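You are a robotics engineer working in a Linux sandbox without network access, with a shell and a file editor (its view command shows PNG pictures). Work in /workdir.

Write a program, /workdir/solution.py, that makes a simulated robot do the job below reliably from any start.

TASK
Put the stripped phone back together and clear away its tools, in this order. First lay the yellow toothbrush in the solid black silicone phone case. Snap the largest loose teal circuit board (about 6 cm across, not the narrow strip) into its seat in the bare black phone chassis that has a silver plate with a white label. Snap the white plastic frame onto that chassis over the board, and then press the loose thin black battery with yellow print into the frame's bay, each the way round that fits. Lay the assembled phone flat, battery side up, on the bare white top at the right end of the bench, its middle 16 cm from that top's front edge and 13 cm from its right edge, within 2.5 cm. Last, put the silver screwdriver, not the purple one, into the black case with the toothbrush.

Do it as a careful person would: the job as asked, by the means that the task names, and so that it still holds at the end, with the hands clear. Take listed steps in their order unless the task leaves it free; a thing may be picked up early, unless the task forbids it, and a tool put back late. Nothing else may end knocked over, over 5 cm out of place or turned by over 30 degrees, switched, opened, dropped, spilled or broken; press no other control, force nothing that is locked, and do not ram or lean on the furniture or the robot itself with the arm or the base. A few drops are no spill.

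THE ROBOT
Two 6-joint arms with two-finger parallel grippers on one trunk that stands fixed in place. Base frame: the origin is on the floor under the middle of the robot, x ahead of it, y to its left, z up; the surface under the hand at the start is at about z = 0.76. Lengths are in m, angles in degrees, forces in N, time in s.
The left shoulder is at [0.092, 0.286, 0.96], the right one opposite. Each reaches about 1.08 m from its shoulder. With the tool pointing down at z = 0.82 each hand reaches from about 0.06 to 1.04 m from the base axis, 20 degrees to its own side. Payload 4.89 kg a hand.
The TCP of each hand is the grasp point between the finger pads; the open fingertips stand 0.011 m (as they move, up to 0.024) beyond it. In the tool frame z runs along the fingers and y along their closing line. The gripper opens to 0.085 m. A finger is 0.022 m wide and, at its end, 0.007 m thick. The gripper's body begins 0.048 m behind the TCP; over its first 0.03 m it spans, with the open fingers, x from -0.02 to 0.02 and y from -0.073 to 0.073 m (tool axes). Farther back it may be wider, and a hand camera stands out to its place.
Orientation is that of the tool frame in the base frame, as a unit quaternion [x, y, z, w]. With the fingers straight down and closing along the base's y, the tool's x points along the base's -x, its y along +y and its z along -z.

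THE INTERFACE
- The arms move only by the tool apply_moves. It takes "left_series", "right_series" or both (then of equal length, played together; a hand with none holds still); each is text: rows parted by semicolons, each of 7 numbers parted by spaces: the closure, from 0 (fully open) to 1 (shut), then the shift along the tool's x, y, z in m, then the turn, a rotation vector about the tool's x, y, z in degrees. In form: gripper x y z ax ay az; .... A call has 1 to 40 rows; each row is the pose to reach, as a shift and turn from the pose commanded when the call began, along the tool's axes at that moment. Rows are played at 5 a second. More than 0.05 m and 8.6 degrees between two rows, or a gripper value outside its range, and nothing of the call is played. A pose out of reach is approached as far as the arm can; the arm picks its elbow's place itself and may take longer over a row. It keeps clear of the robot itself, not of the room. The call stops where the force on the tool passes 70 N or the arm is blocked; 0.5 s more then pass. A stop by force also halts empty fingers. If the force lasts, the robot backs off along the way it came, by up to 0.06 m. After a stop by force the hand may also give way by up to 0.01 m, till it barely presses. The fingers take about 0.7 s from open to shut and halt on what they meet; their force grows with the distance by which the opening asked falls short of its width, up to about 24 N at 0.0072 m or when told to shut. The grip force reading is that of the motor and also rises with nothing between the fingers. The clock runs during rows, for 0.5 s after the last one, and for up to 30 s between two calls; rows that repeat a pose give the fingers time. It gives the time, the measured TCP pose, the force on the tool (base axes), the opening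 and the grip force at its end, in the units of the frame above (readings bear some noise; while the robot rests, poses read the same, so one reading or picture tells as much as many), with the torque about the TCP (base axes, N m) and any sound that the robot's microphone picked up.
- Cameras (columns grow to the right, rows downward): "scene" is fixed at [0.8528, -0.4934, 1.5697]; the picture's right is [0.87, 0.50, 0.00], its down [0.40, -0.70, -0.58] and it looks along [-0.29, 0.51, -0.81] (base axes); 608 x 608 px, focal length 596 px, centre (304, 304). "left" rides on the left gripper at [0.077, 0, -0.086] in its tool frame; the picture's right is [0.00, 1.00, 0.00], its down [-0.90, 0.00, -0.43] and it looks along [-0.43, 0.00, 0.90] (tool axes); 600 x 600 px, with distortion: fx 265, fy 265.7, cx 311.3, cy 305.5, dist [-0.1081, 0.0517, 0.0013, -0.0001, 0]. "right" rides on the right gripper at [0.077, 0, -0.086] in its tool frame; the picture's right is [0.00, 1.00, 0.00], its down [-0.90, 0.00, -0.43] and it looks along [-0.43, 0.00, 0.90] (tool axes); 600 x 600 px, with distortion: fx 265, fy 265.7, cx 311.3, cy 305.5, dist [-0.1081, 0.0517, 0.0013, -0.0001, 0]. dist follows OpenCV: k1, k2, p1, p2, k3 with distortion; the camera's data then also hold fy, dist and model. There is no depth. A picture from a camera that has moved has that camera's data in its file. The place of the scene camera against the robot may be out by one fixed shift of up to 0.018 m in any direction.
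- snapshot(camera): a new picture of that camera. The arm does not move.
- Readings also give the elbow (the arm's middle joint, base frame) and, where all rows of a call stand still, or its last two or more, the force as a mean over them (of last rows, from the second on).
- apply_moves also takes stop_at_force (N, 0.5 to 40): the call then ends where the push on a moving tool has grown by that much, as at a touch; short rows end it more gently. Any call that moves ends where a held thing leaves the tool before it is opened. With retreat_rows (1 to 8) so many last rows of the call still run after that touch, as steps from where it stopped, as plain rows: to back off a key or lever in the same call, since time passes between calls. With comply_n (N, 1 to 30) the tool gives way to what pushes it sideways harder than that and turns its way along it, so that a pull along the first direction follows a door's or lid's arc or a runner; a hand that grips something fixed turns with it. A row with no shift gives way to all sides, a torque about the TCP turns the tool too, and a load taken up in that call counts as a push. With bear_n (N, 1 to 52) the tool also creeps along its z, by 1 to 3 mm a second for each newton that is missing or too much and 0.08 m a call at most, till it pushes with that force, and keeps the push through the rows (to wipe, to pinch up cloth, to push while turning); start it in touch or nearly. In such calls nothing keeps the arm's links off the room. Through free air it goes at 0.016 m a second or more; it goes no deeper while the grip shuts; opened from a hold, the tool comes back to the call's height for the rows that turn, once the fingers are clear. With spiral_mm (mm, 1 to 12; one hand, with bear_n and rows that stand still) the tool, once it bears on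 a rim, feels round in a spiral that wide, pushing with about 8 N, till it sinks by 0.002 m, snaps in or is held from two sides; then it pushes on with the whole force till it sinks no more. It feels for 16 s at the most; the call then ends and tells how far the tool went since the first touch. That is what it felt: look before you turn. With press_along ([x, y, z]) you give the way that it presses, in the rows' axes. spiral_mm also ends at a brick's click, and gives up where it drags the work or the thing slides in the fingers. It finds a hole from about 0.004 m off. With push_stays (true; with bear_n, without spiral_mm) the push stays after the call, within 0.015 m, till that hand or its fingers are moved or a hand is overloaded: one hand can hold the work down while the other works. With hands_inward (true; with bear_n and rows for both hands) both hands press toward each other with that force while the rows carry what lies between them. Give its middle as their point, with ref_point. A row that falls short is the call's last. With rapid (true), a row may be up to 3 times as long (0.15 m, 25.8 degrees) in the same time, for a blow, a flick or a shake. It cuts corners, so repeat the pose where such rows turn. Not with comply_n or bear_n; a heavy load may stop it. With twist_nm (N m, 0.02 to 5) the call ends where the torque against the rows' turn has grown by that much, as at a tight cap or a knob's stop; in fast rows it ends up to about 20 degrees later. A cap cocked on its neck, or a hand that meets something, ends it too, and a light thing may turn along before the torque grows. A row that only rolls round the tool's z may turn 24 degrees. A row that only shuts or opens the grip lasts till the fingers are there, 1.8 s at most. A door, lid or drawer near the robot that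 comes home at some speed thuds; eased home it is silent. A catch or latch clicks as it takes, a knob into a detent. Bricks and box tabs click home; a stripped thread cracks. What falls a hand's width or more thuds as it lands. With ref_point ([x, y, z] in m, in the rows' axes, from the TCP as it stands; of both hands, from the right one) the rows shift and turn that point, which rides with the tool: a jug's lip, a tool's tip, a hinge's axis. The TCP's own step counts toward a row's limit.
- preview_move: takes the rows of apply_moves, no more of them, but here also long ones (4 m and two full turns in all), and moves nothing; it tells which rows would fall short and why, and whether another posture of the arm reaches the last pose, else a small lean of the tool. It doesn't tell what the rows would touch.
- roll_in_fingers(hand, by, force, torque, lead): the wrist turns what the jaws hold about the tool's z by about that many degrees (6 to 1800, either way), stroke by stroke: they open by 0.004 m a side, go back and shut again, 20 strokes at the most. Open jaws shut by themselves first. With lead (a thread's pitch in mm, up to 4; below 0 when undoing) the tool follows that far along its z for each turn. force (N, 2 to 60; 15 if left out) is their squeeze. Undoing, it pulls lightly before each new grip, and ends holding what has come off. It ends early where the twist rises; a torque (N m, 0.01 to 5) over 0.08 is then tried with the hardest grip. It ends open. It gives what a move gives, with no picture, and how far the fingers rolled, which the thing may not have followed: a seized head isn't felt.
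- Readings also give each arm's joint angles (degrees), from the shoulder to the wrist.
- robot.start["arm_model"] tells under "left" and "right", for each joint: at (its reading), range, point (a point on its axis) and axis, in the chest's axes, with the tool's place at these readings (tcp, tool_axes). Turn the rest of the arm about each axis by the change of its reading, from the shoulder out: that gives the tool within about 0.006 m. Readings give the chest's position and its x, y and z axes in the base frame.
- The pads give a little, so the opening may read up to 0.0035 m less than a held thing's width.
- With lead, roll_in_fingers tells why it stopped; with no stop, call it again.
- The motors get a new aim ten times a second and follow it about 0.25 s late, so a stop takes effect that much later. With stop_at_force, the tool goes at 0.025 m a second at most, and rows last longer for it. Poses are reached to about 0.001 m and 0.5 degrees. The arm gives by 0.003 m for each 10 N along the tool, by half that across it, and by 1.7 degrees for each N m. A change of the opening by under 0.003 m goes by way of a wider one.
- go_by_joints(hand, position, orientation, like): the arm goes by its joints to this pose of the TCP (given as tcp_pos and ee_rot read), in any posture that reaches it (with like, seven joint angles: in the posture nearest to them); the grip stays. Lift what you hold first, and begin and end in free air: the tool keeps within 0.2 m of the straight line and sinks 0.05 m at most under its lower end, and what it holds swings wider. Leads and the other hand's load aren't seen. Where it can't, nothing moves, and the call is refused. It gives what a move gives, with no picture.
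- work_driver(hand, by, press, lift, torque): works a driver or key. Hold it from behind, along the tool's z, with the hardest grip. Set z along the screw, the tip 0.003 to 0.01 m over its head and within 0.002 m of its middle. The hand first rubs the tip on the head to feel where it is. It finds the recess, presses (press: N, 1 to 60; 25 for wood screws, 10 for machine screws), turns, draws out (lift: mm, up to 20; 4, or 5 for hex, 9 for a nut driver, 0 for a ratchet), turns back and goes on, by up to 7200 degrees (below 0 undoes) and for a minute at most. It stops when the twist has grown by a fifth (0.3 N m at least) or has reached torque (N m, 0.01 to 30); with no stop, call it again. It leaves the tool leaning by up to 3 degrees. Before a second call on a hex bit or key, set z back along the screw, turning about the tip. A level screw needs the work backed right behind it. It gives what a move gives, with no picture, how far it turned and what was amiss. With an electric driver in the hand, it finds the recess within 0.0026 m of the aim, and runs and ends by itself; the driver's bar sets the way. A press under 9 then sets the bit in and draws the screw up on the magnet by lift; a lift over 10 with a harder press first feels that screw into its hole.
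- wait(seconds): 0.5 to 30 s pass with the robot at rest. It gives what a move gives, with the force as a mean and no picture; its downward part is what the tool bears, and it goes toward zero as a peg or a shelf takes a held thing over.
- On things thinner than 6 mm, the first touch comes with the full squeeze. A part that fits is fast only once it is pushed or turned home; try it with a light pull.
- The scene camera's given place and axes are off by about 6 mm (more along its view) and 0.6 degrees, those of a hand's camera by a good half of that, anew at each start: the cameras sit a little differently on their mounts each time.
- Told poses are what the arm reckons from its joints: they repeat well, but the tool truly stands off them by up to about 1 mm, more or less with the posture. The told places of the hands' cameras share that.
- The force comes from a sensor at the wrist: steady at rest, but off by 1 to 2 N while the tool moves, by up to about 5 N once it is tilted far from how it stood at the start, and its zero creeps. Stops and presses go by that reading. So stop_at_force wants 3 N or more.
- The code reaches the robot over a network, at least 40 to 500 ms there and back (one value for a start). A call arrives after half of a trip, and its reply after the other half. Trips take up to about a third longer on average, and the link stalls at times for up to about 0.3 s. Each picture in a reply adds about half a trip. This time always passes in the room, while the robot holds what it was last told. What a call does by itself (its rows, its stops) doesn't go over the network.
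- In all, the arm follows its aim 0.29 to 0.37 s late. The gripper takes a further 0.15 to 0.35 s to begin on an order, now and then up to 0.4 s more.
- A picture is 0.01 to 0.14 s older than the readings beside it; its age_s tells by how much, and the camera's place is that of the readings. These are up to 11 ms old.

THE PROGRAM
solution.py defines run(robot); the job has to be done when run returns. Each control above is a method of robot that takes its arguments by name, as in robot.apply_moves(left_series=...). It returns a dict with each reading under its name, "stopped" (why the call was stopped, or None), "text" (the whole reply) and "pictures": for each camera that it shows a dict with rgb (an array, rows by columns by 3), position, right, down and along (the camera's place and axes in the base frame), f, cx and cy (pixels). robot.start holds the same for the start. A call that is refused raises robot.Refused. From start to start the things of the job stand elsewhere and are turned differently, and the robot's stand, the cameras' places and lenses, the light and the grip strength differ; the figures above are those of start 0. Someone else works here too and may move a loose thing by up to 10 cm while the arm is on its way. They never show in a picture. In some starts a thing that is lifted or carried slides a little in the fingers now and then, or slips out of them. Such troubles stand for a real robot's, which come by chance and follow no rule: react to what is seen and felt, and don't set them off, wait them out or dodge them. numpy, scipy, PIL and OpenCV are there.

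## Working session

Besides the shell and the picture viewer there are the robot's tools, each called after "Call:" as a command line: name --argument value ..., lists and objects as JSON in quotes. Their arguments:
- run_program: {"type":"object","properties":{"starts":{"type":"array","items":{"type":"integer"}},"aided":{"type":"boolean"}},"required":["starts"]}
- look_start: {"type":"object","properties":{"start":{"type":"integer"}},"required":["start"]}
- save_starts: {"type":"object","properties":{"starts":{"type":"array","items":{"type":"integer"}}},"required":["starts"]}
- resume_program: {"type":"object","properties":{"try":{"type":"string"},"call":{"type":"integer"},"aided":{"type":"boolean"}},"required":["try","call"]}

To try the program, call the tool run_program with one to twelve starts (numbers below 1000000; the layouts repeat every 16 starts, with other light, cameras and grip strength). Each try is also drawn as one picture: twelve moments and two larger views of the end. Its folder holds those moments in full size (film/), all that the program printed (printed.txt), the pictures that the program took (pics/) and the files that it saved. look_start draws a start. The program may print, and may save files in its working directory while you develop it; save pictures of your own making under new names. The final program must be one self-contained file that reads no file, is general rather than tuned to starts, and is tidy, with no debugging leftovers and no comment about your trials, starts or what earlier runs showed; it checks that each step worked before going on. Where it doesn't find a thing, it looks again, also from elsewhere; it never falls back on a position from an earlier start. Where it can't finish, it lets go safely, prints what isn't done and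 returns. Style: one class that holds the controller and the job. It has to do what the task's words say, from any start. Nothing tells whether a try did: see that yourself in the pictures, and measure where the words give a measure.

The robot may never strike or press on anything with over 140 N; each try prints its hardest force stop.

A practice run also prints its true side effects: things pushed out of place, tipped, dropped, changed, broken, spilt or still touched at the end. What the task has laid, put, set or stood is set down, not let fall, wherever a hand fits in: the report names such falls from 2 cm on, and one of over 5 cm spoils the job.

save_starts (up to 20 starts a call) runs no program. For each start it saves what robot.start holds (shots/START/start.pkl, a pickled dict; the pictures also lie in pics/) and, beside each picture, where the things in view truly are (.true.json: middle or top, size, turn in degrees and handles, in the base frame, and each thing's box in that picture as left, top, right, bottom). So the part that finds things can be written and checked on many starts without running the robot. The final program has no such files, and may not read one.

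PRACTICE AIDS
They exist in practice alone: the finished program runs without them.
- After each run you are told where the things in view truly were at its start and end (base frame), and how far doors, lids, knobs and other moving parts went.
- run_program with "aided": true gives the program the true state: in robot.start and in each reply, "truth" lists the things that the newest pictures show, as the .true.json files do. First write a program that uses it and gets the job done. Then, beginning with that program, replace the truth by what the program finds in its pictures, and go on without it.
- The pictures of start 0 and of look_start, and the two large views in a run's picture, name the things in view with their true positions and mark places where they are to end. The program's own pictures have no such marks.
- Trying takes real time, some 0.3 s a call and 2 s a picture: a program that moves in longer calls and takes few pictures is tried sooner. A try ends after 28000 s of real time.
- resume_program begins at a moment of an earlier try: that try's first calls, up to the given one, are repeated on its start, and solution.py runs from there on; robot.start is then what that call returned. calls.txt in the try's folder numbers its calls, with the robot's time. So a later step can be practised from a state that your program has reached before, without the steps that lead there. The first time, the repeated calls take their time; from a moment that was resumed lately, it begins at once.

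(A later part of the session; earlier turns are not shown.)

```bash
cd /workdir && cat src/3_vision.py src/4_motion.py
```

```text
    # ---------------------------------------------------------------- geometry

    @staticmethod
    def pose(x, y, z, yaw):
        """A level pose as a 4 x 4 matrix; yaw in degrees."""
        matrix = np.eye(4)
        matrix[:3, :3] = Rotation.from_euler("z", yaw, degrees=True).as_matrix()
        matrix[:3, 3] = x, y, z
        return matrix

    @staticmethod
    def yaw(pose):
        return math.degrees(math.atan2(pose[1, 0] - pose[0, 1], pose[0, 0] + pose[1, 1]))

    @staticmethod
    def tilt(pose):
        return math.degrees(math.acos(min(1.0, pose[2, 2])))

    @staticmethod
    def wrap(angle):
        return (angle + 180.0) % 360.0 - 180.0

    @staticmethod
    def apply(pose, points):
        return np.asarray(points, float) @ pose[:3, :3].T + pose[:3, 3]

    @staticmethod
    def nudged(pose, change):
        """The pose shifted by change[:3] and turned about its own origin by change[3:], in base axes."""
        result = pose.copy()
        result[:3, :3] = Rotation.from_rotvec(change[3:6]).as_matrix() @ pose[:3, :3]
        result[:3, 3] += change[:3]
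        return result

    @staticmethod
    def corners(kind, numbers):
        """The corners of an outline, in m."""
        if kind == "box":
            left, bottom, right, top, r = numbers
            centres = ((right - r, top - r), (left + r, top - r), (left + r, bottom + r), (right - r, bottom + r))
            numbers = [(x + r * math.cos(a), y + r * math.sin(a)) for k, (x, y) in enumerate(centres)
                       for a in np.linspace(k * math.pi / 2, (k + 1) * math.pi / 2, 7)]
        elif kind == "rod":
            numbers = [(r, y) for y, r in numbers] + [(-r, y) for y, r in numbers[::-1]]
        return np.array(list(numbers) + ([] if kind == "line" else [numbers[0]]), float) * MM

    def edge_model(self, shapes, tolerance=0.45 * MM, spacing=1.2 * MM):
        """Points along the outlines, with their outward normals, heights and contrasts."""
        rows = []
        for index, (kind, numbers, upper, lower, contrast) in enumerate(shapes):
            corners = self.corners(kind, numbers)
            sides = np.diff(corners, axis=0)
            lengths = np.linalg.norm(sides, axis=1)
            ends = np.cumsum(lengths)
            for s in np.arange(spacing / 2, ends[-1], spacing):
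                k = np.searchsorted(ends, s)
                along = sides[k] / lengths[k]
                point = corners[k + 1] - along * (ends[k] - s)
                rows.append([*point, upper * MM, lower * MM, along[1], -along[0], index, *contrast])
        rows = np.array(rows)
        holes = np.all(rows[:, 7:] == CLEAR, axis=1)
        return SimpleNamespace(xy=rows[:, :2], upper=rows[:, 2], lower=rows[:, 3], outline=rows[:, 6].astype(int),
                               normal=np.c_[rows[:, 4:6], np.zeros(len(rows))], contrast=rows[:, 7:], hole=holes,
                               tolerance=tolerance)

    # ---------------------------------------------------------------- pictures

    @staticmethod
    def finger_length(width):
        """How far the fingertips stand beyond the TCP at this opening; they swing on a linkage."""
        return math.sqrt(0.0575 ** 2 - (width / 2 - 0.0055) ** 2) - 0.0333

    def make_view(self, picture, tool, width, correction):
        """A picture with its corrected camera and a mask of what the gripper leaves free."""
        rgb = cv2.GaussianBlur(np.asarray(picture["rgb"], np.float32), (0, 0), 0.6)
        view = SimpleNamespace(told=picture, tool=tool, rgb=rgb)
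        self.correct(view, correction)
        view.free = np.zeros(rgb.shape[:2], np.uint8)
        view.free[4:-4, 4:-4] = 1
        tip, half = self.finger_length(width), width / 2
        self.mask_box(view, tool, (-0.03, 0.022), (-0.04, 0.04), (-0.06, -0.045))
        for side in (-1, 1):
            self.mask_box(view, tool, (-0.013, 0.013), (side * (half - 0.001), side * (half + 0.01)), (-0.03, tip + MM))
            self.mask_box(view, tool, (-0.02, 0.018), (side * (half + 0.002), side * (half + 0.03)), (-0.05, tip - 0.03))
            self.mask_box(view, tool, (-0.02, 0.02), (side * min(half, 0.028), side * 0.075), (-0.06, tip - 0.045))
        view.free[int(0.84 * len(rgb)):] = 0
        return view

    @staticmethod
    def correct(view, correction):
        """Set the view's camera from the told one and a correction (shift, turn, focal scale)."""
        told = view.told
        axes = Rotation.from_matrix(np.column_stack([told["right"], told["down"], told["along"]]))
        view.position = np.asarray(told["position"]) + axes.apply(correction[:3])
        view.axes = (axes * Rotation.from_rotvec(correction[3:6])).as_matrix()
        view.focal = np.array([told["f"], told.get("fy", told["f"])]) * (1 + correction[6])
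        view.centre = np.array([told["cx"], told["cy"]])
        view.dist = np.asarray(told.get("dist", np.zeros(5)), float)

    def mask_box(self, view, pose, xs, ys, zs):
        """Mark what a box hides in the view."""
        grid = np.stack(np.meshgrid(*(np.linspace(*span, 3) for span in (xs, ys, zs))), -1).reshape(-1, 3)
        pixels = self.project(view, self.apply(pose, grid))
        cv2.fillConvexPoly(view.free, cv2.convexHull(np.round(pixels).astype(np.int32)), 0)

    @staticmethod
    def project(view, points):
        local = (points - view.position) @ view.axes
        depth = np.maximum(local[..., 2], 1e-3)
        x, y = np.clip(local[..., 0] / depth, -2, 2), np.clip(local[..., 1] / depth, -2, 2)
        k1, k2, p1, p2, k3 = view.dist
        r2 = x * x + y * y
        radial = 1 + r2 * (k1 + r2 * (k2 + r2 * k3))
        bent = np.stack([x * radial + 2 * p1 * x * y + p2 * (r2 + 2 * x * x),
                         y * radial + p1 * (r2 + 2 * y * y) + 2 * p2 * x * y], -1)
        return bent * view.focal + view.centre

    @staticmethod
    def on_table(view, pixels):
        """Where the rays through these pixels meet the table."""
        matrix = np.array([[view.focal[0], 0, view.centre[0]], [0, view.focal[1], view.centre[1]], [0, 0, 1]])
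        flat = cv2.undistortPointsIter(np.asarray(pixels, float).reshape(-1, 1, 2), matrix, view.dist, None, None,
                                       (cv2.TERM_CRITERIA_COUNT, 12, 0)).reshape(-1, 2)
        rays = np.c_[flat, np.ones(len(flat))] @ view.axes.T
        return view.position + rays * ((TABLE - view.position[2]) / rays[:, 2:])

    @staticmethod
    def sample(image, pixels, smooth=True):
        return cv2.remap(image, pixels.astype(np.float32), None, cv2.INTER_LINEAR if smooth else cv2.INTER_NEAREST)

    def top_view(self, view, centre, count, pitch, z):
        """The plane at height z as seen from above: log colours, where they are valid, and each cell's place."""
        steps = (np.arange(count) - count // 2) * pitch
        x, y = np.meshgrid(centre[0] + steps, centre[1] + steps)
        places = np.stack([x, y, np.full_like(x, z)], -1)
        pixels = self.project(view, places)
        blur = 0.4 * pitch * view.focal[0] / (view.position[2] - z)
        rgb = cv2.GaussianBlur(view.rgb, (0, 0), blur) if blur > 0.6 else view.rgb
        valid = cv2.erode(self.sample(view.free, pixels, False), np.ones((5, 5), np.uint8)) > 0
        return np.log(self.sample(rgb, pixels) + 12.0), valid, places

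    # ---------------------------------------------------------------- finding things by their edges

    def fit(self, views, model, guess, slack=3 * MM, lift=0.3 * MM, lean=0.2):
        """Fit a model's pose to the edges near a guess, in one or more views.

        slack is how far off the guess may be; lift (m) and lean (degrees) say how freely height and tilt may
        change.  The result has the pose and, for the last view, the share of the edges in sight (seen) and the
        share of those that were found (score).
        """
        prior = 1 / np.array([0.05, 0.05, lift, math.radians(lean), math.radians(lean), 1.0])
        steps = np.diag([1e-5] * 3 + [1e-4] * 3)
        scale = views[-1].focal[0] / np.linalg.norm(guess[:3, 3] - views[-1].position)
        widest, finest = max(slack * scale, 2.5), max(2 * model.tolerance * scale, 2.0)
        change = np.zeros(6)
        for reach in np.maximum([widest, widest, widest / 2, widest / 3, 0, 0], finest):
            poses = [self.nudged(guess, change + step) for step in steps]
            slopes, offsets, weights = [], [], []
            for view in views:
                edges = self.edges_near(view, model, self.nudged(guess, change), reach)
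                use = edges.found
                moved = [self.project(view, self.apply(pose, edges.points[use])) - edges.pixels[use] for pose in poses]
                slopes.append(np.sum(np.array(moved) * edges.across[use], 2).T / np.diag(steps))
                offsets.append(edges.offset[use])
                weights.append(edges.weight[use])
            slopes, offsets, weights = np.vstack(slopes), np.hstack(offsets), np.hstack(weights)
            step = np.zeros(6)
            for _ in range(6):
                weight = weights / (1 + ((offsets - slopes @ step) / (0.25 * reach)) ** 2) / reach ** 2
                step = np.linalg.solve(slopes.T @ (slopes * weight[:, None]) + np.diag(prior ** 2),
                                       slopes.T @ (weight * offsets) - prior ** 2 * change)
            change += step
        pose = self.nudged(guess, change)
        edges = self.edges_near(views[-1], model, pose, finest + 0.5)
        hits = edges.found & edges.aligned & (np.abs(edges.offset) < finest / 2)
        return SimpleNamespace(pose=pose, seen=edges.visible.mean(), score=hits.sum() / max(edges.visible.sum(), 20),
                               hits=hits, visible=edges.visible)

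    def edges_near(self, view, model, pose, reach):
        """For each model point, the strongest fitting edge within reach pixels across its outline."""
        eye = (view.position - pose[:3, 3]) @ pose[:3, :3]
        facing = np.sum((eye[:2] - model.xy) * model.normal[:, :2], 1) > 0
        points = np.c_[model.xy, np.where(facing != model.hole, model.lower, model.upper)]
        pixels = self.project(view, self.apply(pose, points))
        along = self.project(view, self.apply(pose, points + 1e-4 * np.cross([0, 0, 1], model.normal))) - pixels
        along /= np.linalg.norm(along, axis=1, keepdims=True) + 1e-12
        across = np.c_[-along[:, 1], along[:, 0]]
        offsets = np.arange(-math.ceil(2 * reach) - 3, math.ceil(2 * reach) + 4) / 2
        line = pixels[:, None] + offsets[:, None] * across[:, None]
        visible = self.sample(view.free, line[:, len(offsets) // 2 - 4:len(offsets) // 2 + 5], False).all(1)
        colours = np.array([self.sample(view.rgb, line + k * along[:, None]) for k in (-1, 0, 1)]) + 12.0
        colours = np.log(colours) if reach > 4 else colours / colours.mean((0, 2), keepdims=True)
        before, middle, after = np.einsum("snkc,nc->snk", colours, model.contrast)
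        profile = (before + middle + after) / 3
        drop = profile[:, :-4] - profile[:, 4:]
        inner, left, right = drop[:, 1:-1], drop[:, :-2], drop[:, 2:]
        peaks = (inner >= left) & (inner > right) & (inner > 0.04)
        merit = peaks * np.sqrt(np.maximum(inner, 0)) * np.exp(-0.5 * (offsets[3:-3] / reach) ** 2)
        rows, best = np.arange(len(points)), merit.argmax(1)
        a, b, c = left[rows, best], inner[rows, best], right[rows, best]
        offset = offsets[3:-3][best] + 0.25 * (a - c) / np.minimum(a - 2 * b + c, -1e-6)
        aligned = np.abs(after - before)[rows, best + 3] < 0.55 * b
        return SimpleNamespace(points=points, pixels=pixels, across=across, offset=offset, aligned=aligned,
                               visible=visible, found=visible & peaks.any(1),
                               weight=np.clip(b / 0.25, 0, 1) * np.where(aligned, 1.0, 0.2))

    def proposals(self, view, model, z, centre, count=6):
        """Likely level poses of a model in a view, from how well the edge directions agree."""
        size = 256
        pitch = float(np.clip((view.position[2] - TABLE) / 130, 1.3 * MM, 2.4 * MM))
        log, valid, places = self.top_view(view, centre, size, pitch, z + np.median(model.upper))
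        channels = []
        for contrast in np.unique(model.contrast, axis=0):
            plane = cv2.GaussianBlur(log @ contrast.astype(np.float32), (0, 0), 0.8)
            slope = (cv2.Sobel(plane, -1, 1, 0) + 1j * cv2.Sobel(plane, -1, 0, 1)) / 8
            field = -slope / np.sqrt(np.abs(slope) ** 2 + 0.03 ** 2) * valid
            channels.append((np.all(model.contrast == contrast, axis=1), fft.fft2(field.astype(np.complex64))))
        points = (model.xy[:, 0] + 1j * model.xy[:, 1]) / pitch
        normals = model.normal[:, 0] + 1j * model.normal[:, 1]
        turns = int(np.clip(2 * math.pi * np.abs(points).max() / 1.5, 60, 180))
        best, best_yaw = np.full((size, size), -1.0), np.zeros((size, size))
        for angle in np.arange(turns) * 2 * math.pi / turns:
            turned = points * np.exp(1j * angle)
            rows, columns = np.round(turned.imag).astype(int) % size, np.round(turned.real).astype(int) % size
            total = 0
            for members, spectrum in channels:
                template = np.zeros((size, size), np.complex64)
                np.add.at(template, (rows[members], columns[members]), normals[members] * np.exp(1j * angle))
                total = total + spectrum * np.conj(fft.fft2(template))
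            agreement = fft.ifft2(total).real / len(points)
            best_yaw[agreement > best] = math.degrees(angle)
            best = np.maximum(best, agreement)
        found = []
        for _ in range(count):
            row, column = np.unravel_index(best.argmax(), best.shape)
            found.append(self.pose(*places[row, column, :2], z, self.wrap(best_yaw[row, column])))
            best[max(row - 4, 0):row + 5, max(column - 4, 0):column + 5] = -1
        return found

    def search(self, view, model, z=TABLE):
        """Fits of a model anywhere in a view, best first."""
        centre = self.on_table(view, [view.centre - (0, 20)])[0]
        fits = [self.fit([view], model, guess) for guess in self.proposals(view, model, z, centre)]
        return sorted(fits, key=lambda fit: -fit.score * min(fit.seen + 0.3, 1.0))

    # ---------------------------------------------------------------- calibration

    def common_points(self, first, second):
        """Pixels of the same spots of the tablecloth in two views."""
        centre = np.mean([self.on_table(view, [view.centre - (0, 60)])[0] for view in (first, second)], 0)
        pitch, images, masks = 0.6 * MM, [], []
        for view in (first, second):
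            log, valid, places = self.top_view(view, centre, 500, pitch, TABLE)
            detail = cv2.GaussianBlur(log.mean(2), (0, 0), 0.6) - cv2.GaussianBlur(log.mean(2), (0, 0), 6)
            detail /= np.sqrt(cv2.GaussianBlur(detail ** 2, (0, 0), 10) + 1e-3)
            images.append(np.clip(128 + 50 * detail * valid, 0, 255).astype(np.uint8))
            masks.append(valid & (log[..., 0] - log[..., 2] > 0.12))
        shared = cv2.erode(cv2.morphologyEx((masks[0] & masks[1]).astype(np.uint8), cv2.MORPH_CLOSE, np.ones((7, 7))),
                           np.ones((17, 17)))
        start = cv2.goodFeaturesToTrack(images[0], 300, 0.03, 10, mask=shared, blockSize=9)
        if start is None:
            return np.zeros((0, 2)), np.zeros((0, 2))
        flow = dict(winSize=(21, 21), maxLevel=2)
        there, followed, error = cv2.calcOpticalFlowPyrLK(images[0], images[1], start, None, **flow)
        back = cv2.calcOpticalFlowPyrLK(images[1], images[0], there, None, **flow)[0]
        good = (followed[:, 0] > 0) & (error[:, 0] < 22) & (np.linalg.norm(back - start, axis=2)[:, 0] < 0.3)
        return tuple(self.project(view, places[0, 0] + np.pad(cells[good, 0] * pitch, ((0, 0), (0, 1))))
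                     for view, cells in ((first, start), (second, there)))

    def solve_camera(self, views):
        """The camera correction that makes the views agree on the cloth, with the misfit and the number of spots."""
        spread = np.array([5 * MM] * 3 + [math.radians(0.6)] * 3 + [0.002])
        pairs = [(a, b) for k, a in enumerate(views) for b in views[k + 1:]]
        scaled = np.zeros(7)

        def misfit(values):
            for view in views:
                self.correct(view, values * spread)
            gaps = [(self.on_table(a, pa) - self.on_table(b, pb))[:, :2].ravel() / MM for a, b, pa, pb in spots]
            return np.concatenate(gaps + [0.1 * values] * 20)

        for tolerance in (0.6, 0.2):
            spots = [(a, b, *self.common_points(a, b)) for a, b in pairs]
            spots = [spot for spot in spots if len(spot[2]) >= 8]
            scaled = least_squares(misfit, scaled, loss="cauchy", f_scale=tolerance).x
            error = np.median(np.abs(misfit(scaled))) * MM
        return scaled * spread, error, sum(len(spot[2]) for spot in spots)

    # ---------------------------------------------------------------- moving and feeling

    def tool(self, hand):
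        """The measured pose of a hand's TCP."""
        pose = np.eye(4)
        pose[:3, :3] = Rotation.from_quat(self.now[hand + "_ee_rot"]).as_matrix()
        pose[:3, 3] = self.now[hand + "_tcp_pos"]
        return pose

    def heading(self, hand):
        """The yaw of a hand: 0 when it closes along the base's y with its camera toward the robot."""
        return self.yaw(self.tool(hand) @ DOWN)

    def opening(self, hand):
        return self.now[hand + "_grip_width"]

    def play(self, hand, shifts, turns=None, **options):
        """Play rows of shifts and turns, given in base axes from where the hand is."""
        axes = self.tool(hand)[:3, :3]
        turns = np.zeros_like(shifts) if turns is None else turns
        rows = np.c_[np.full(len(shifts), self.closure[hand]), np.asarray(shifts) @ axes, np.asarray(turns) @ axes]
        series = "; ".join(" ".join(f"{value:.5f}" for value in row) for row in rows)
        self.now = self.robot.apply_moves(**{hand + "_series": series}, **options)
        return self.now["stopped"]

    def move(self, hand, position=None, yaw=None, pace=0.028, attitude=None):
        """Go to a position along a straight line, pointing down with this yaw, starting and ending gently."""
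        for _ in range(4):
            start = self.tool(hand)
            shift = np.zeros(3) if position is None else np.asarray(position) - start[:3, 3]
            yaw = self.heading(hand) if yaw is None else yaw
            swing = yaw - self.heading(hand)
            share = min(1.0, 140.0 / max(abs(swing), 1e-6), 36 * pace / max(np.linalg.norm(shift), 1e-6))
            goal = self.pose(0, 0, 0, yaw - swing * (1 - share)) @ (DOWN if attitude is None else attitude)
            turn = Rotation.from_matrix(goal[:3, :3] @ start[:3, :3].T).as_rotvec(degrees=True)
            count = max(2, math.ceil(share * np.linalg.norm(shift) / pace), math.ceil(np.linalg.norm(turn) / 5.2))
            ease = (1 - np.cos(np.pi * np.minimum(np.arange(1, count + 2) / count, 1)))[:, None] / 2
            stopped = self.play(hand, ease * share * shift, ease * turn)
            if stopped or share == 1.0:
                return stopped
        return None

    def set_opening(self, hand, width):
        self.closure[hand] = float(np.clip(1 - width / 0.085, 0, 1))
        return self.play(hand, np.zeros((2, 3)))

    def rise(self, hand, height, pace=0.012):
        """Move straight up (or down) by this much."""
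        count = max(2, math.ceil(abs(height) / pace))
        return self.play(hand, np.outer(np.arange(1, count + 1) / count, (0, 0, height)))

    def touch_down(self, hand, depth, force=3.0, step=0.6 * MM):
        """Sink slowly until something pushes back; tells whether it did."""
        count = min(40, math.ceil(depth / step))
        stopped = self.play(hand, np.outer(np.arange(1, count + 1) / count, (0, 0, -depth)), stop_at_force=force)
        return bool(stopped) and "force" in stopped

    def look(self, hand):
        """A new view from a hand's camera."""
        picture = self.robot.snapshot(camera=hand)["pictures"][hand]
        return self.make_view(picture, self.tool(hand), self.opening(hand), self.correction[hand])
```

```bash
cd /workdir && cat dev/mkexp.sh dev/exp_head.py dev/exp_tail.py dev/e_common.py dev/e1.py dev/vt.py dev/show.py dev/geo.py
```

```text
cat src/1_head.py dev/exp_head.py src/3_vision.py src/4_motion.py dev/exp_tail.py $1 > solution.py; python3 -m py_compile solution.py
DOWN = np.diag([-1.0, 1.0, -1.0, 1.0])
import pickle
class Base:
    def __init__(self, robot):
        self.robot = robot; self.now = robot.start
        self.closure = {h: (0.0 if robot.start[h + '_grip_width'] > 0.083 else 1 - robot.start[h + '_grip_width'] / 0.085) for h in ('left', 'right')}
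        self.correction = {h: np.r_[np.array([-2.39, -2.76, -0.78]) * MM, np.radians([0.15, 0.19, 0.63]), 0.0017] for h in ('left', 'right')}
        self.M = {k: self.edge_model(s) for k, s in SHAPES.items()}
        self.log = []
class X(Base):
    def play(self, hand, shifts, turns=None, **o):
        r = super().play(hand, shifts, turns, **o)
        n = self.now
        extra = [l for l in n['text'].split('\n') if not any(l.startswith(k) for k in ('time', 'left_', 'right_', 'chest', 'left joints', 'right joints', 'truth'))]
        print('  %.1f' % n['time'], hand[0], np.round(np.array(n[hand + '_tcp_pos']) * 1000, 1), 'yaw %.2f' % self.heading(hand), 'w', n[hand + '_grip_width'], 'F', n[hand + '_ft_force'], 'g', n[hand + '_finger_force'], o or '', [e[:70] if e.startswith("stopped") else e[:200] for e in extra] or '')
        return r
    def look(self, hand, name=''):
        r = self.robot.snapshot(camera=hand)
        d = dict(r['pictures'][hand]); t = self.tool(hand)
        d.update(tcp=t[:3, 3], quat=Rotation.from_matrix(t[:3, :3]).as_quat(), w=self.opening(hand), name=name, truth=r.get('truth'), x=self.correction[hand], hand=hand)
        self.log.append(d); pickle.dump(self.log, open('log.pkl', 'wb'))
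        for th in (r.get("truth") or []) if any(k in name for k in ("laid", "pressed", "down", "T")) else []:
            if th['name'] in ('main circuit board', 'phone chassis', 'white phone frame', 'phone battery'): print('     truth', th['name'], th['centre'], th['yaw'], th['tilt'], th['foot_top_z'])
        return self.make_view(d, t, self.opening(hand), self.correction[hand])
    def desc(self, f): return '%7.2f %7.2f %5.2f yaw %7.2f tilt %.1f seen %.2f score %.2f' % (*(f.pose[:2, 3] * 1000), (f.pose[2, 3] - TABLE) * 1000, self.yaw(f.pose), self.tilt(f.pose), f.seen, f.score)
def rel(b, c, f): return '%s yaw %.2f tilt %.1f' % (np.round((np.linalg.inv(c.pose) @ f.pose)[:3, 3] * 1000, 2), b.wrap(b.yaw(f.pose) - b.yaw(c.pose)), b.tilt(f.pose))
def see(b, h, name, xy, tag):
    b.move(h, [xy[0] + 0.055, xy[1], 0.81], 0)
    v = b.look(h, tag); f = b.search(v, b.M[name])[0]; print(tag, b.desc(f)); return v, f
def grab(b, h, name, f, gy, wo, wc, up):
    spot = b.apply(f.pose, (0, gy, 0)); yaw = b.yaw(f.pose) + 90
    b.set_opening(h, wo)
    goal = np.r_[spot[:2], TABLE + b.finger_length(wo) + 0.008]
    b.move(h, np.r_[goal[:2], 0.81], yaw)
    b.move(h, goal, yaw)
    print(b.touch_down(h, 0.014), 'tip at', b.tool(h)[2, 3] - b.finger_length(b.opening(h)) - TABLE)
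    if up: b.rise(h, up)
    b.set_opening(h, wc)
    v = b.look(h, name + '_gripped'); f = b.fit([v], b.M[name], f.pose); print('gripped', b.desc(f))
    hold = np.linalg.inv(b.tool(h)) @ f.pose
    b.rise(h, 0.025, 0.005)
    v = b.look(h, name + '_held'); f = b.fit([v], b.M[name], b.tool(h) @ hold, lift=0.0005, lean=0.5); print('held', b.desc(f))
    return np.linalg.inv(b.tool(h)) @ f.pose
def over(b, h, name, hold, base, bname, v1, seat, size):
    T = base.pose @ seat @ np.linalg.inv(hold)
    b.move(h, np.r_[T[:2, 3], b.tool(h)[2, 3]], b.yaw(T @ DOWN), pace=0.015)
    for k in range(2):
        T = base.pose @ seat @ np.linalg.inv(hold)
        b.move(h, T[:3, 3], b.yaw(T @ DOWN), pace=0.01)
        v = b.look(h, name + '_over%d' % k); f = b.fit([v], b.M[name], b.tool(h) @ hold, lift=0.0005, lean=0.5); print('part', b.desc(f))
        hold = np.linalg.inv(b.tool(h)) @ f.pose
        if size: b.mask_box(v, f.pose, (-size[0], size[0]), (-size[1], size[1]), (0, size[2]))
        print('base hover only', b.desc(b.fit([v], b.M[bname], base.pose)))
        c2 = b.fit([v1, v], b.M[bname], base.pose); print('base both', b.desc(c2)); print('rel', rel(b, c2, f))
    print(b.touch_down(h, 0.012), 'tip at', b.tool(h)[2, 3] - b.finger_length(b.opening(h)) - TABLE, 'part at', (b.tool(h) @ hold)[2, 3] - TABLE)
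    v = b.look(h, name + '_down'); f = b.fit([v], b.M[name], b.tool(h) @ hold, lift=0.001, lean=1); print('down', b.desc(f), rel(b, base, f))
def check(b, h, name, base, bname, seat, tag):
    b.set_opening(h, 0.085)
    p = (base.pose @ seat)[:2, 3]
    b.move(h, [p[0] + 0.055, p[1], 0.81], 0)
    v = b.look(h, tag); f = b.fit([v], b.M[name], base.pose @ seat, lift=0.003, lean=3); print(tag, b.desc(f))
    c2 = b.fit([v], b.M[bname], base.pose); print('base', b.desc(c2), 'rel', rel(b, c2, f))
    return v, f
def press(b, h, spot, top, n=8, step=0.002, w=0.0, yaw=0):
    b.set_opening(h, w)
    b.move(h, np.r_[spot[:2], 0.81], yaw)
    b.move(h, np.r_[spot[:2], TABLE + b.finger_length(w) + top + 0.005], yaw)
    print(b.touch_down(h, 0.012), 'tip at', b.tool(h)[2, 3] - b.finger_length(b.opening(h)) - TABLE)
    for k in range(n):
        b.play(h, np.array([[0, 0, -step / 2], [0, 0, -step], [0, 0, -step]]))
    b.rise(h, 0.022 + n * step, 0.005)
def rel(b, c, f): return '%s yaw %.2f tilt %.1f' % (np.round((np.linalg.inv(c.pose) @ f.pose)[:3, 3] * 1000, 2), b.wrap(b.yaw(f.pose) - b.yaw(c.pose)), b.tilt(f.pose))
def see(b, h, name, xy, tag):
    b.move(h, [xy[0] + 0.055, xy[1], 0.81], 0)
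    v = b.look(h, tag); f = b.search(v, b.M[name])[0]; print(tag, b.desc(f)); return v, f
def grab(b, h, name, f, gy, wo, wc, up):
    spot = b.apply(f.pose, (0, gy, 0)); yaw = b.yaw(f.pose) + 90
    b.set_opening(h, wo)
    goal = np.r_[spot[:2], TABLE + b.finger_length(wo) + 0.008]
    b.move(h, np.r_[goal[:2], 0.81], yaw)
    b.move(h, goal, yaw)
    print(b.touch_down(h, 0.014), 'tip at', b.tool(h)[2, 3] - b.finger_length(b.opening(h)) - TABLE)
    if up: b.rise(h, up)
    b.set_opening(h, wc)
    v = b.look(h, name + '_gripped'); f = b.fit([v], b.M[name], f.pose); print('gripped', b.desc(f))
    hold = np.linalg.inv(b.tool(h)) @ f.pose
    b.rise(h, 0.025, 0.005)
    v = b.look(h, name + '_held'); f = b.fit([v], b.M[name], b.tool(h) @ hold, lift=0.0005, lean=0.5); print('held', b.desc(f))
    return np.linalg.inv(b.tool(h)) @ f.pose
def over(b, h, name, hold, base, bname, v1, seat, size):
    T = base.pose @ seat @ np.linalg.inv(hold)
    b.move(h, np.r_[T[:2, 3], b.tool(h)[2, 3]], b.yaw(T @ DOWN), pace=0.015)
    for k in range(2):
        T = base.pose @ seat @ np.linalg.inv(hold)
        b.move(h, T[:3, 3], b.yaw(T @ DOWN), pace=0.01)
        v = b.look(h, name + '_over%d' % k); f = b.fit([v], b.M[name], b.tool(h) @ hold, lift=0.0005, lean=0.5); print('part', b.desc(f))
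        hold = np.linalg.inv(b.tool(h)) @ f.pose
        if size: b.mask_box(v, f.pose, (-size[0], size[0]), (-size[1], size[1]), (0, size[2]))
        print('base hover only', b.desc(b.fit([v], b.M[bname], base.pose)))
        c2 = b.fit([v1, v], b.M[bname], base.pose); print('base both', b.desc(c2)); print('rel', rel(b, c2, f))
    print(b.touch_down(h, 0.012), 'tip at', b.tool(h)[2, 3] - b.finger_length(b.opening(h)) - TABLE, 'part at', (b.tool(h) @ hold)[2, 3] - TABLE)
    v = b.look(h, name + '_down'); f = b.fit([v], b.M[name], b.tool(h) @ hold, lift=0.001, lean=1); print('down', b.desc(f), rel(b, base, f))
def check(b, h, name, base, bname, seat, tag):
    b.set_opening(h, 0.085)
    p = (base.pose @ seat)[:2, 3]
    b.move(h, [p[0] + 0.055, p[1], 0.81], 0)
    v = b.look(h, tag); f = b.fit([v], b.M[name], base.pose @ seat, lift=0.003, lean=3); print(tag, b.desc(f))
    c2 = b.fit([v], b.M[bname], base.pose); print('base', b.desc(c2), 'rel', rel(b, c2, f))
    return v, f
def press(b, h, spot, top, n=8, step=0.002, w=0.0, yaw=0):
    b.set_opening(h, w)
    b.move(h, np.r_[spot[:2], 0.81], yaw)
    b.move(h, np.r_[spot[:2], TABLE + b.finger_length(w) + top + 0.005], yaw)
    print(b.touch_down(h, 0.012), 'tip at', b.tool(h)[2, 3] - b.finger_length(b.opening(h)) - TABLE)
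    for k in range(n):
        b.play(h, np.array([[0, 0, -step / 2], [0, 0, -step], [0, 0, -step]]))
    b.rise(h, 0.022 + n * step, 0.005)
def run(robot):
    b = X(robot); h = 'left'; M = b.M
    b.move(h, [0.79, 0.2, 0.82], 0)
    cmd = b.tool(h)[:3, 3].copy()
    rng = np.random.default_rng(0)
    seq = [(0,0,0)]*2 + [(0,0.3,0)]*5 + [(0,-0.3,0)]*5 + [(0.3,0,0)]*5 + [(-0.3,0,0)]*5 + [(0,0,-3)]*3 + [(0,5,0), (0,0,0), (0,-5,0), (0,0,0), (5,0,0), (-5,0,0), (0,0,9), (0,0,-3), (0,0,-3)]
    for d in seq:
        d = np.array(d) * MM; cmd += d
        Base.play(b, h, np.array([d, d]))
        print('cmd', d * 1000, 'meas-cmd', np.round((b.tool(h)[:3, 3] - cmd) * 1000, 1), round(b.heading(h), 2), b.now['left_joint angles'])
    v1, fr = see(b, h, 'frame', (0.765, 0.159), 'frame')
    fr = b.fit([v1], M['frame'], b.pose(*fr.pose[:2, 3], TABLE + 0.0023, b.yaw(fr.pose)))
    v, f = see(b, h, 'battery', (0.79, 0.29), 'battery')
    spot = f.pose[:3, 3]; yaw = b.yaw(f.pose) + 180
    b.set_opening(h, 0.062)
    b.move(h, np.r_[spot[:2], 0.81], yaw)
    b.move(h, np.r_[spot[:2], TABLE + b.finger_length(0.062) + 0.008], yaw)
    b.touch_down(h, 0.014); b.rise(h, 0.003); b.set_opening(h, 0.05)
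    v = b.look(h, 'gripped'); f = b.fit([v], M['battery'], f.pose); hold = np.linalg.inv(b.tool(h)) @ f.pose
    b.rise(h, 0.025, 0.005)
    over(b, h, 'battery', hold, fr, 'frame', v1, b.pose(-0.002, -0.0214, 0.010, 180), (0.025, 0.028, 0.005))
    b.set_opening(h, 0.06); b.rise(h, 0.03, 0.005)
    v, f = check(b, h, 'battery', fr, 'frame', b.pose(-0.002, -0.0214, 0.002, 180), 'battery_laid')
    press(b, h, b.apply(f.pose, (0, 0, 0)), 0.01, n=3, step=0.003)
    v, f = check(b, h, 'battery', fr, 'frame', b.pose(-0.002, -0.0214, 0.002, 180), 'battery_pressed')
import sys,time,json; sys.path.insert(0,'/workdir/dev')
from geo import save,hs,vs,gam,grid,pickle
exec(open('/workdir/src/1_head.py').read()+'class V:\n'+open('/workdir/src/3_vision.py').read())
v=V(); M={k:v.edge_model(s) for k,s in SHAPES.items()}
def toolpose(p,q):
    T=np.eye(4); T[:3,:3]=Rotation.from_quat(q).as_matrix(); T[:3,3]=p; return T
def mk(d,x=np.zeros(7)): return v.make_view(d,toolpose(d['tcp'],d['quat']),d['w'],x)
def draw(view,fits,k=3,pad=15,mask=True):
    im=gam(view.told['rgb'],0.75); 
    if mask: im=np.where(view.free[...,None]>0,im,(im*0.6+np.array([0,0,90])).astype(np.uint8))
    im=cv2.resize(im,None,fx=k,fy=k,interpolation=cv2.INTER_CUBIC); A=[]
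    for m,f in fits:
        e=v.edges_near(view,m,f.pose,2); A.append(e.pixels)
        for p,h,vi in zip(e.pixels,f.hits,f.visible):
            cv2.circle(im,(int(round(p[0]*k+(k-1)/2)),int(round(p[1]*k+(k-1)/2))),1,(0,255,0) if h else ((255,0,0) if vi else (0,0,255)),-1)
    if not A or pad is None: return im
    A=np.vstack(A); lo=np.clip(A.min(0)-pad,0,590).astype(int)*k; hi=np.clip(A.max(0)+pad,10,600).astype(int)*k
    return im[lo[1]:hi[1],lo[0]:hi[0]]
def desc(f): return '%7.2f %7.2f %5.2f yaw %7.2f tilt %.1f seen %.2f score %.2f'%(*(f.pose[:2,3]*1000),(f.pose[2,3]-TABLE)*1000,v.yaw(f.pose),v.tilt(f.pose),f.seen,f.score)
import sys; from vt import *
L=pickle.load(open(sys.argv[1]+'/log.pkl','rb'))
names=sys.argv[2].split(',')
box=[int(a) for a in sys.argv[3].split(',')] if len(sys.argv)>3 else [110,100,510,480]
k=float(sys.argv[4]) if len(sys.argv)>4 else 1
sel=[L[int(n)] if n.lstrip('-').isdigit() else [d for d in L if d['name']==n][-1] for n in names]
ims=[cv2.putText(cv2.resize(gam(d['rgb'][box[1]:box[3],box[0]:box[2]],0.75),None,fx=k,fy=k,interpolation=cv2.INTER_CUBIC),n+' '+d['name']*(n!=d['name']),(4,14),0,0.5,(0,0,255),1) for n,d in zip(names,sel)]
per=max(1,1700//ims[0].shape[1])
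save('/workdir/dev/a.png',vs([hs(ims[i:i+per]) for i in range(0,len(ims),per)]))
import numpy as np, cv2, pickle
def project(p, P):
    P=np.asarray(P,float); d=P-p['position']
    z=d@p['along']; x=d@p['right']/z; y=d@p['down']/z
    if 'dist' in p:
        k1,k2,p1,p2,k3=p['dist']; r2=x*x+y*y; a=1+k1*r2+k2*r2*r2+k3*r2**3
        x,y=x*a+2*p1*x*y+p2*(r2+2*x*x), y*a+p1*(r2+2*y*y)+2*p2*x*y
    return np.stack([p['f']*x+p['cx'], p.get('fy',p['f'])*y+p['cy']],-1)
def ortho(p, c, yaw, size, res, z):
    """top view; columns along direction yaw, rows along yaw-90 (as seen from above)"""
    w,h=int(round(size[0]/res)),int(round(size[1]/res))
    u,v=np.meshgrid((np.arange(w)-(w-1)/2)*res,-(np.arange(h)-(h-1)/2)*res)
    a=np.radians(yaw)
    P=np.stack([c[0]+u*np.cos(a)-v*np.sin(a),c[1]+u*np.sin(a)+v*np.cos(a),np.full(u.shape,z)],-1)
    m=project(p,P).astype(np.float32)
    return cv2.remap(p['rgb'],m[...,0],m[...,1],cv2.INTER_CUBIC)
def save(n,im): cv2.imwrite(n,np.ascontiguousarray(im[...,::-1]))
def grid(im,res):
    im=im.copy(); h,w=im.shape[:2]
    for k in range(-12,13):
        x=int(round((w-1)/2+k*0.01/res)); y=int(round((h-1)/2-k*0.01/res))
        cv2.line(im,(x,0),(x,8),(0,0,255),1); cv2.putText(im,str(k*10),(x-10,20),0,0.35,(0,0,255))
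        cv2.line(im,(0,y),(8,y),(0,0,255),1); cv2.putText(im,str(k*10),(10,y+4),0,0.35,(0,0,255))
    return im
def hs(ims):
    H=max(i.shape[0] for i in ims); return np.hstack([np.pad(i,((0,H-i.shape[0]),(0,0),(0,0))) for i in ims])
def vs(ims):
    W=max(i.shape[1] for i in ims); return np.vstack([np.pad(i,((0,0),(0,W-i.shape[1]),(0,0))) for i in ims])
def gam(im,g=0.6): return (255*(im/255.)**g).astype(np.uint8)
```

Call:
resume_program --try "006_start0" --call 81 --aided true

```text
start 0: the program ran to its end; ended at 296 s after 71 calls; force stops 0; side effects: none; picture: runs/007_start0/film.png
truly, at the start (base frame, m): toothbrush middle [0.577, 0.11, 0.768], turned 57.0 degrees; black silicone case top [0.757, -0.036, 0.764], turned 140.0 degrees; phone chassis middle [0.763, 0.16, 0.763], turned -91.0 degrees; white side top top [0.66, -0.185, 0.76], turned -90.0 degrees; silver screwdriver middle [0.697, 0.006, 0.765], turned -63.0 degrees; spray button middle [0.809, -0.197, 0.963], slid to -0.0 (shut 0.0, open 0.005); white spray head middle [0.809, -0.197, 0.857], turned -90.0 degrees; small charging plug middle [0.677, -0.034, 0.763], turned 123.0 degrees; clear spray bottle middle [0.809, -0.197, 0.85], turned -90.0 degrees; large phone battery middle [0.682, 0.471, 0.783], turned -94.0 degrees; opened smartphone middle [0.693, 0.468, 0.782], turned -94.0 degrees; white tablet middle [0.69, 0.475, 0.773], turned -95.0 degrees; black silicone case middle [0.757, -0.036, 0.768], turned 140.0 degrees; black tablet middle [0.703, 0.465, 0.764], turned -93.0 degrees; white phone frame middle [0.6, 0.29, 0.764], turned -90.0 degrees; silver screwdriver swivel cap middle [0.747, 0.037, 0.766], turned to -0.0 degrees (shut 0.0,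 open 360.0)
truly, at the end (base frame, m): toothbrush middle [0.577, 0.11, 0.768], turned 57.0 degrees; black silicone case top [0.757, -0.036, 0.764], turned 140.0 degrees; phone chassis middle [0.765, 0.159, 0.763], turned -91.0 degrees; white side top top [0.66, -0.185, 0.76], turned -90.0 degrees; silver screwdriver middle [0.697, 0.006, 0.765], turned -63.0 degrees; main circuit board middle [0.801, 0.159, 0.765], turned -91.0 degrees; white phone frame middle [0.765, 0.159, 0.765], turned -90.0 degrees; metal shield clip middle [0.793, 0.114, 0.761], turned -75.0 degrees; phone battery middle [0.743, 0.161, 0.766], turned 89.0 degrees; camera lens cover middle [0.832, 0.109, 0.762], turned -55.0 degrees; touch glass middle [0.882, 0.173, 0.762], turned -11.0 degrees; black flex cable middle [0.894, 0.157, 0.785], turned to -1.8 degrees (shut 0.0, open 80.0); yellowed clear case middle [0.885, 0.203, 0.765], turned -8.0 degrees; black flex cable middle [0.912, 0.147, 0.785], turned to -0.4 degrees (shut 0.0, open 80.0); small antenna board middle [0.755, 0.055, 0.761], turned -20.0 degrees; white charging cable middle [0.881, 0.079, 0.766]
truly, parts that move: spray button slides from 0 (shut) to 5 (open) mm: -0 at the start, -0 to -0 on the way, -0 at the end; silver screwdriver swivel cap turns from 0 (shut) to 360 (open) degrees: -0 at the start, -0 to -0 on the way, -0 at the end; sensor flex strip turns from 0 (shut) to 80 (open) degrees: 0 at the start, 0 to 0 on the way, 0 at the end; black flex cable turns from 0 (shut) to 80 (open) degrees: -1.8 at the start, -1.8 to -1.8 on the way, -1.8 at the end; black flex cable turns from 0 (shut) to 80 (open) degrees: -0.4 at the start, -0.4 to -0.4 on the way, -0.4 at the end; black flex cable turns from 0 (shut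) to 80 (open) degrees: 0.2 at the start, 0.2 to 0.2 on the way, 0.2 at the end; sensor flex strip turns from 0 (shut) to 80 (open) degrees: 0 at the start, 0 to 0 on the way, 0 at the end; sensor flex strip turns from 0 (shut) to 80 (open) degrees: 0 at the start, 0 to 0 on the way, 0 at the end
.0 0 [0.76, 0.766]
     truth phone battery [0.743, 0.162, 0.769] 89.0 0 [0.767, 0.772]
     truth white phone frame [0.765, 0.159, 0.765] -90.0 0 [0.762, 0.769]
     truth main circuit board [0.801, 0.159, 0.765] -91.0 0 [0.763, 0.766]
down  742.55  162.89  8.41 yaw   89.34 tilt 1.0 seen 0.74 score 0.77 [ -3.75 -21.36   6.11] yaw 179.75 tilt 1.0
  262.6 l [742.7 161.2 788.1] yaw -90.57 w 0.0605 F [0.3, 0.4, 0.6] g 0.0  
  264.9 l [742.7 161.3 817.8] yaw -90.57 w 0.0605 F [0.2, 0.4, 0.1] g 0.1  
  266.8 l [742.7 161.3 817.8] yaw -90.57 w 0.0853 F [0.4, 0.6, 0.1] g 0.1  
  271.7 l [797.4 161.4 809.6] yaw 0.23 w 0.0853 F [-0.1, 0.6, 0.3] g 0.1  
     truth phone chassis [0.765, 0.159, 0.763] -91.0 0 [0.76, 0.766]
     truth main circuit board [0.801, 0.159, 0.765] -91.0 0 [0.763, 0.766]
     truth white phone frame [0.765, 0.159, 0.765] -90.0 0 [0.762, 0.769]
     truth phone battery [0.743, 0.162, 0.766] 89.0 0 [0.763, 0.768]
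battery_laid  741.03  160.86  9.50 yaw   89.56 tilt 2.3 seen 1.00 score 0.62
base  764.14  158.89  2.28 yaw  -90.47 tilt 0.0 seen 1.00 score 0.94 rel [ -1.78 -23.13   7.2 ] yaw -179.97 tilt 2.3
  275.0 l [797.4 161.3 809.7] yaw 0.23 w 0.0 F [-0.3, 0.9, -0.1] g 18.5  
  276.9 l [741.4 161.2 809.5] yaw -0.34 w 0.0 F [0.5, -0.2, 0.4] g 18.6  
  278.7 l [740.9 160.4 799.9] yaw 0.23 w 0.0 F [-0.2, 0.5, 0.4] g 18.0  
  283.2 l [741.2 160.9 792.1] yaw 0.23 w 0.0 F [0.8, -0.3, 0.5] g 18.4 {'stop_at_force': 3.0} ['heard: snap', 'stopped in row 18 (left hand): the force on the tool changed by as muc']
True tip at 0.008163647914983252
  284.9 l [741.2 160.9 792. ] yaw 0.23 w 0.0 F [-0.8, 0.8, 6.3] g 13.7  
  286.6 l [741.5 160.8 791.9] yaw 0.23 w 0.0 F [-2.4, 0.8, 12.8] g 14.6  
  288.3 l [741.5 160.3 792. ] yaw 0.23 w 0.0 F [-3.9, 1.1, 18.9] g 14.0  
  291.0 l [740.7 160.7 814. ] yaw 0.23 w 0.0 F [0.3, 0.4, 0.0] g 18.1  
  293.3 l [740.7 160.7 813.9] yaw 0.23 w 0.0853 F [0.3, 0.2, -0.6] g 0.0  
  295.2 l [797.8 161.4 809.7] yaw -0.34 w 0.0853 F [-0.2, 0.2, -0.2] g 0.0  
     truth phone chassis [0.765, 0.159, 0.763] -91.0 0 [0.76, 0.766]
     truth main circuit board [0.801, 0.159, 0.765] -91.0 0 [0.763, 0.766]
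     truth white phone frame [0.765, 0.159, 0.765] -90.0 0 [0.762, 0.769]
     truth phone battery [0.743, 0.161, 0.766] 89.0 0 [0.763, 0.768]
battery_pressed  741.13  161.04 11.52 yaw   89.62 tilt 1.2 seen 1.00 score 0.70
base  764.13  158.97  2.48 yaw  -90.42 tilt 0.0 seen 1.00 score 0.93 rel [ -1.9  -23.02   9.02] yaw -179.96 tilt 1.2
```

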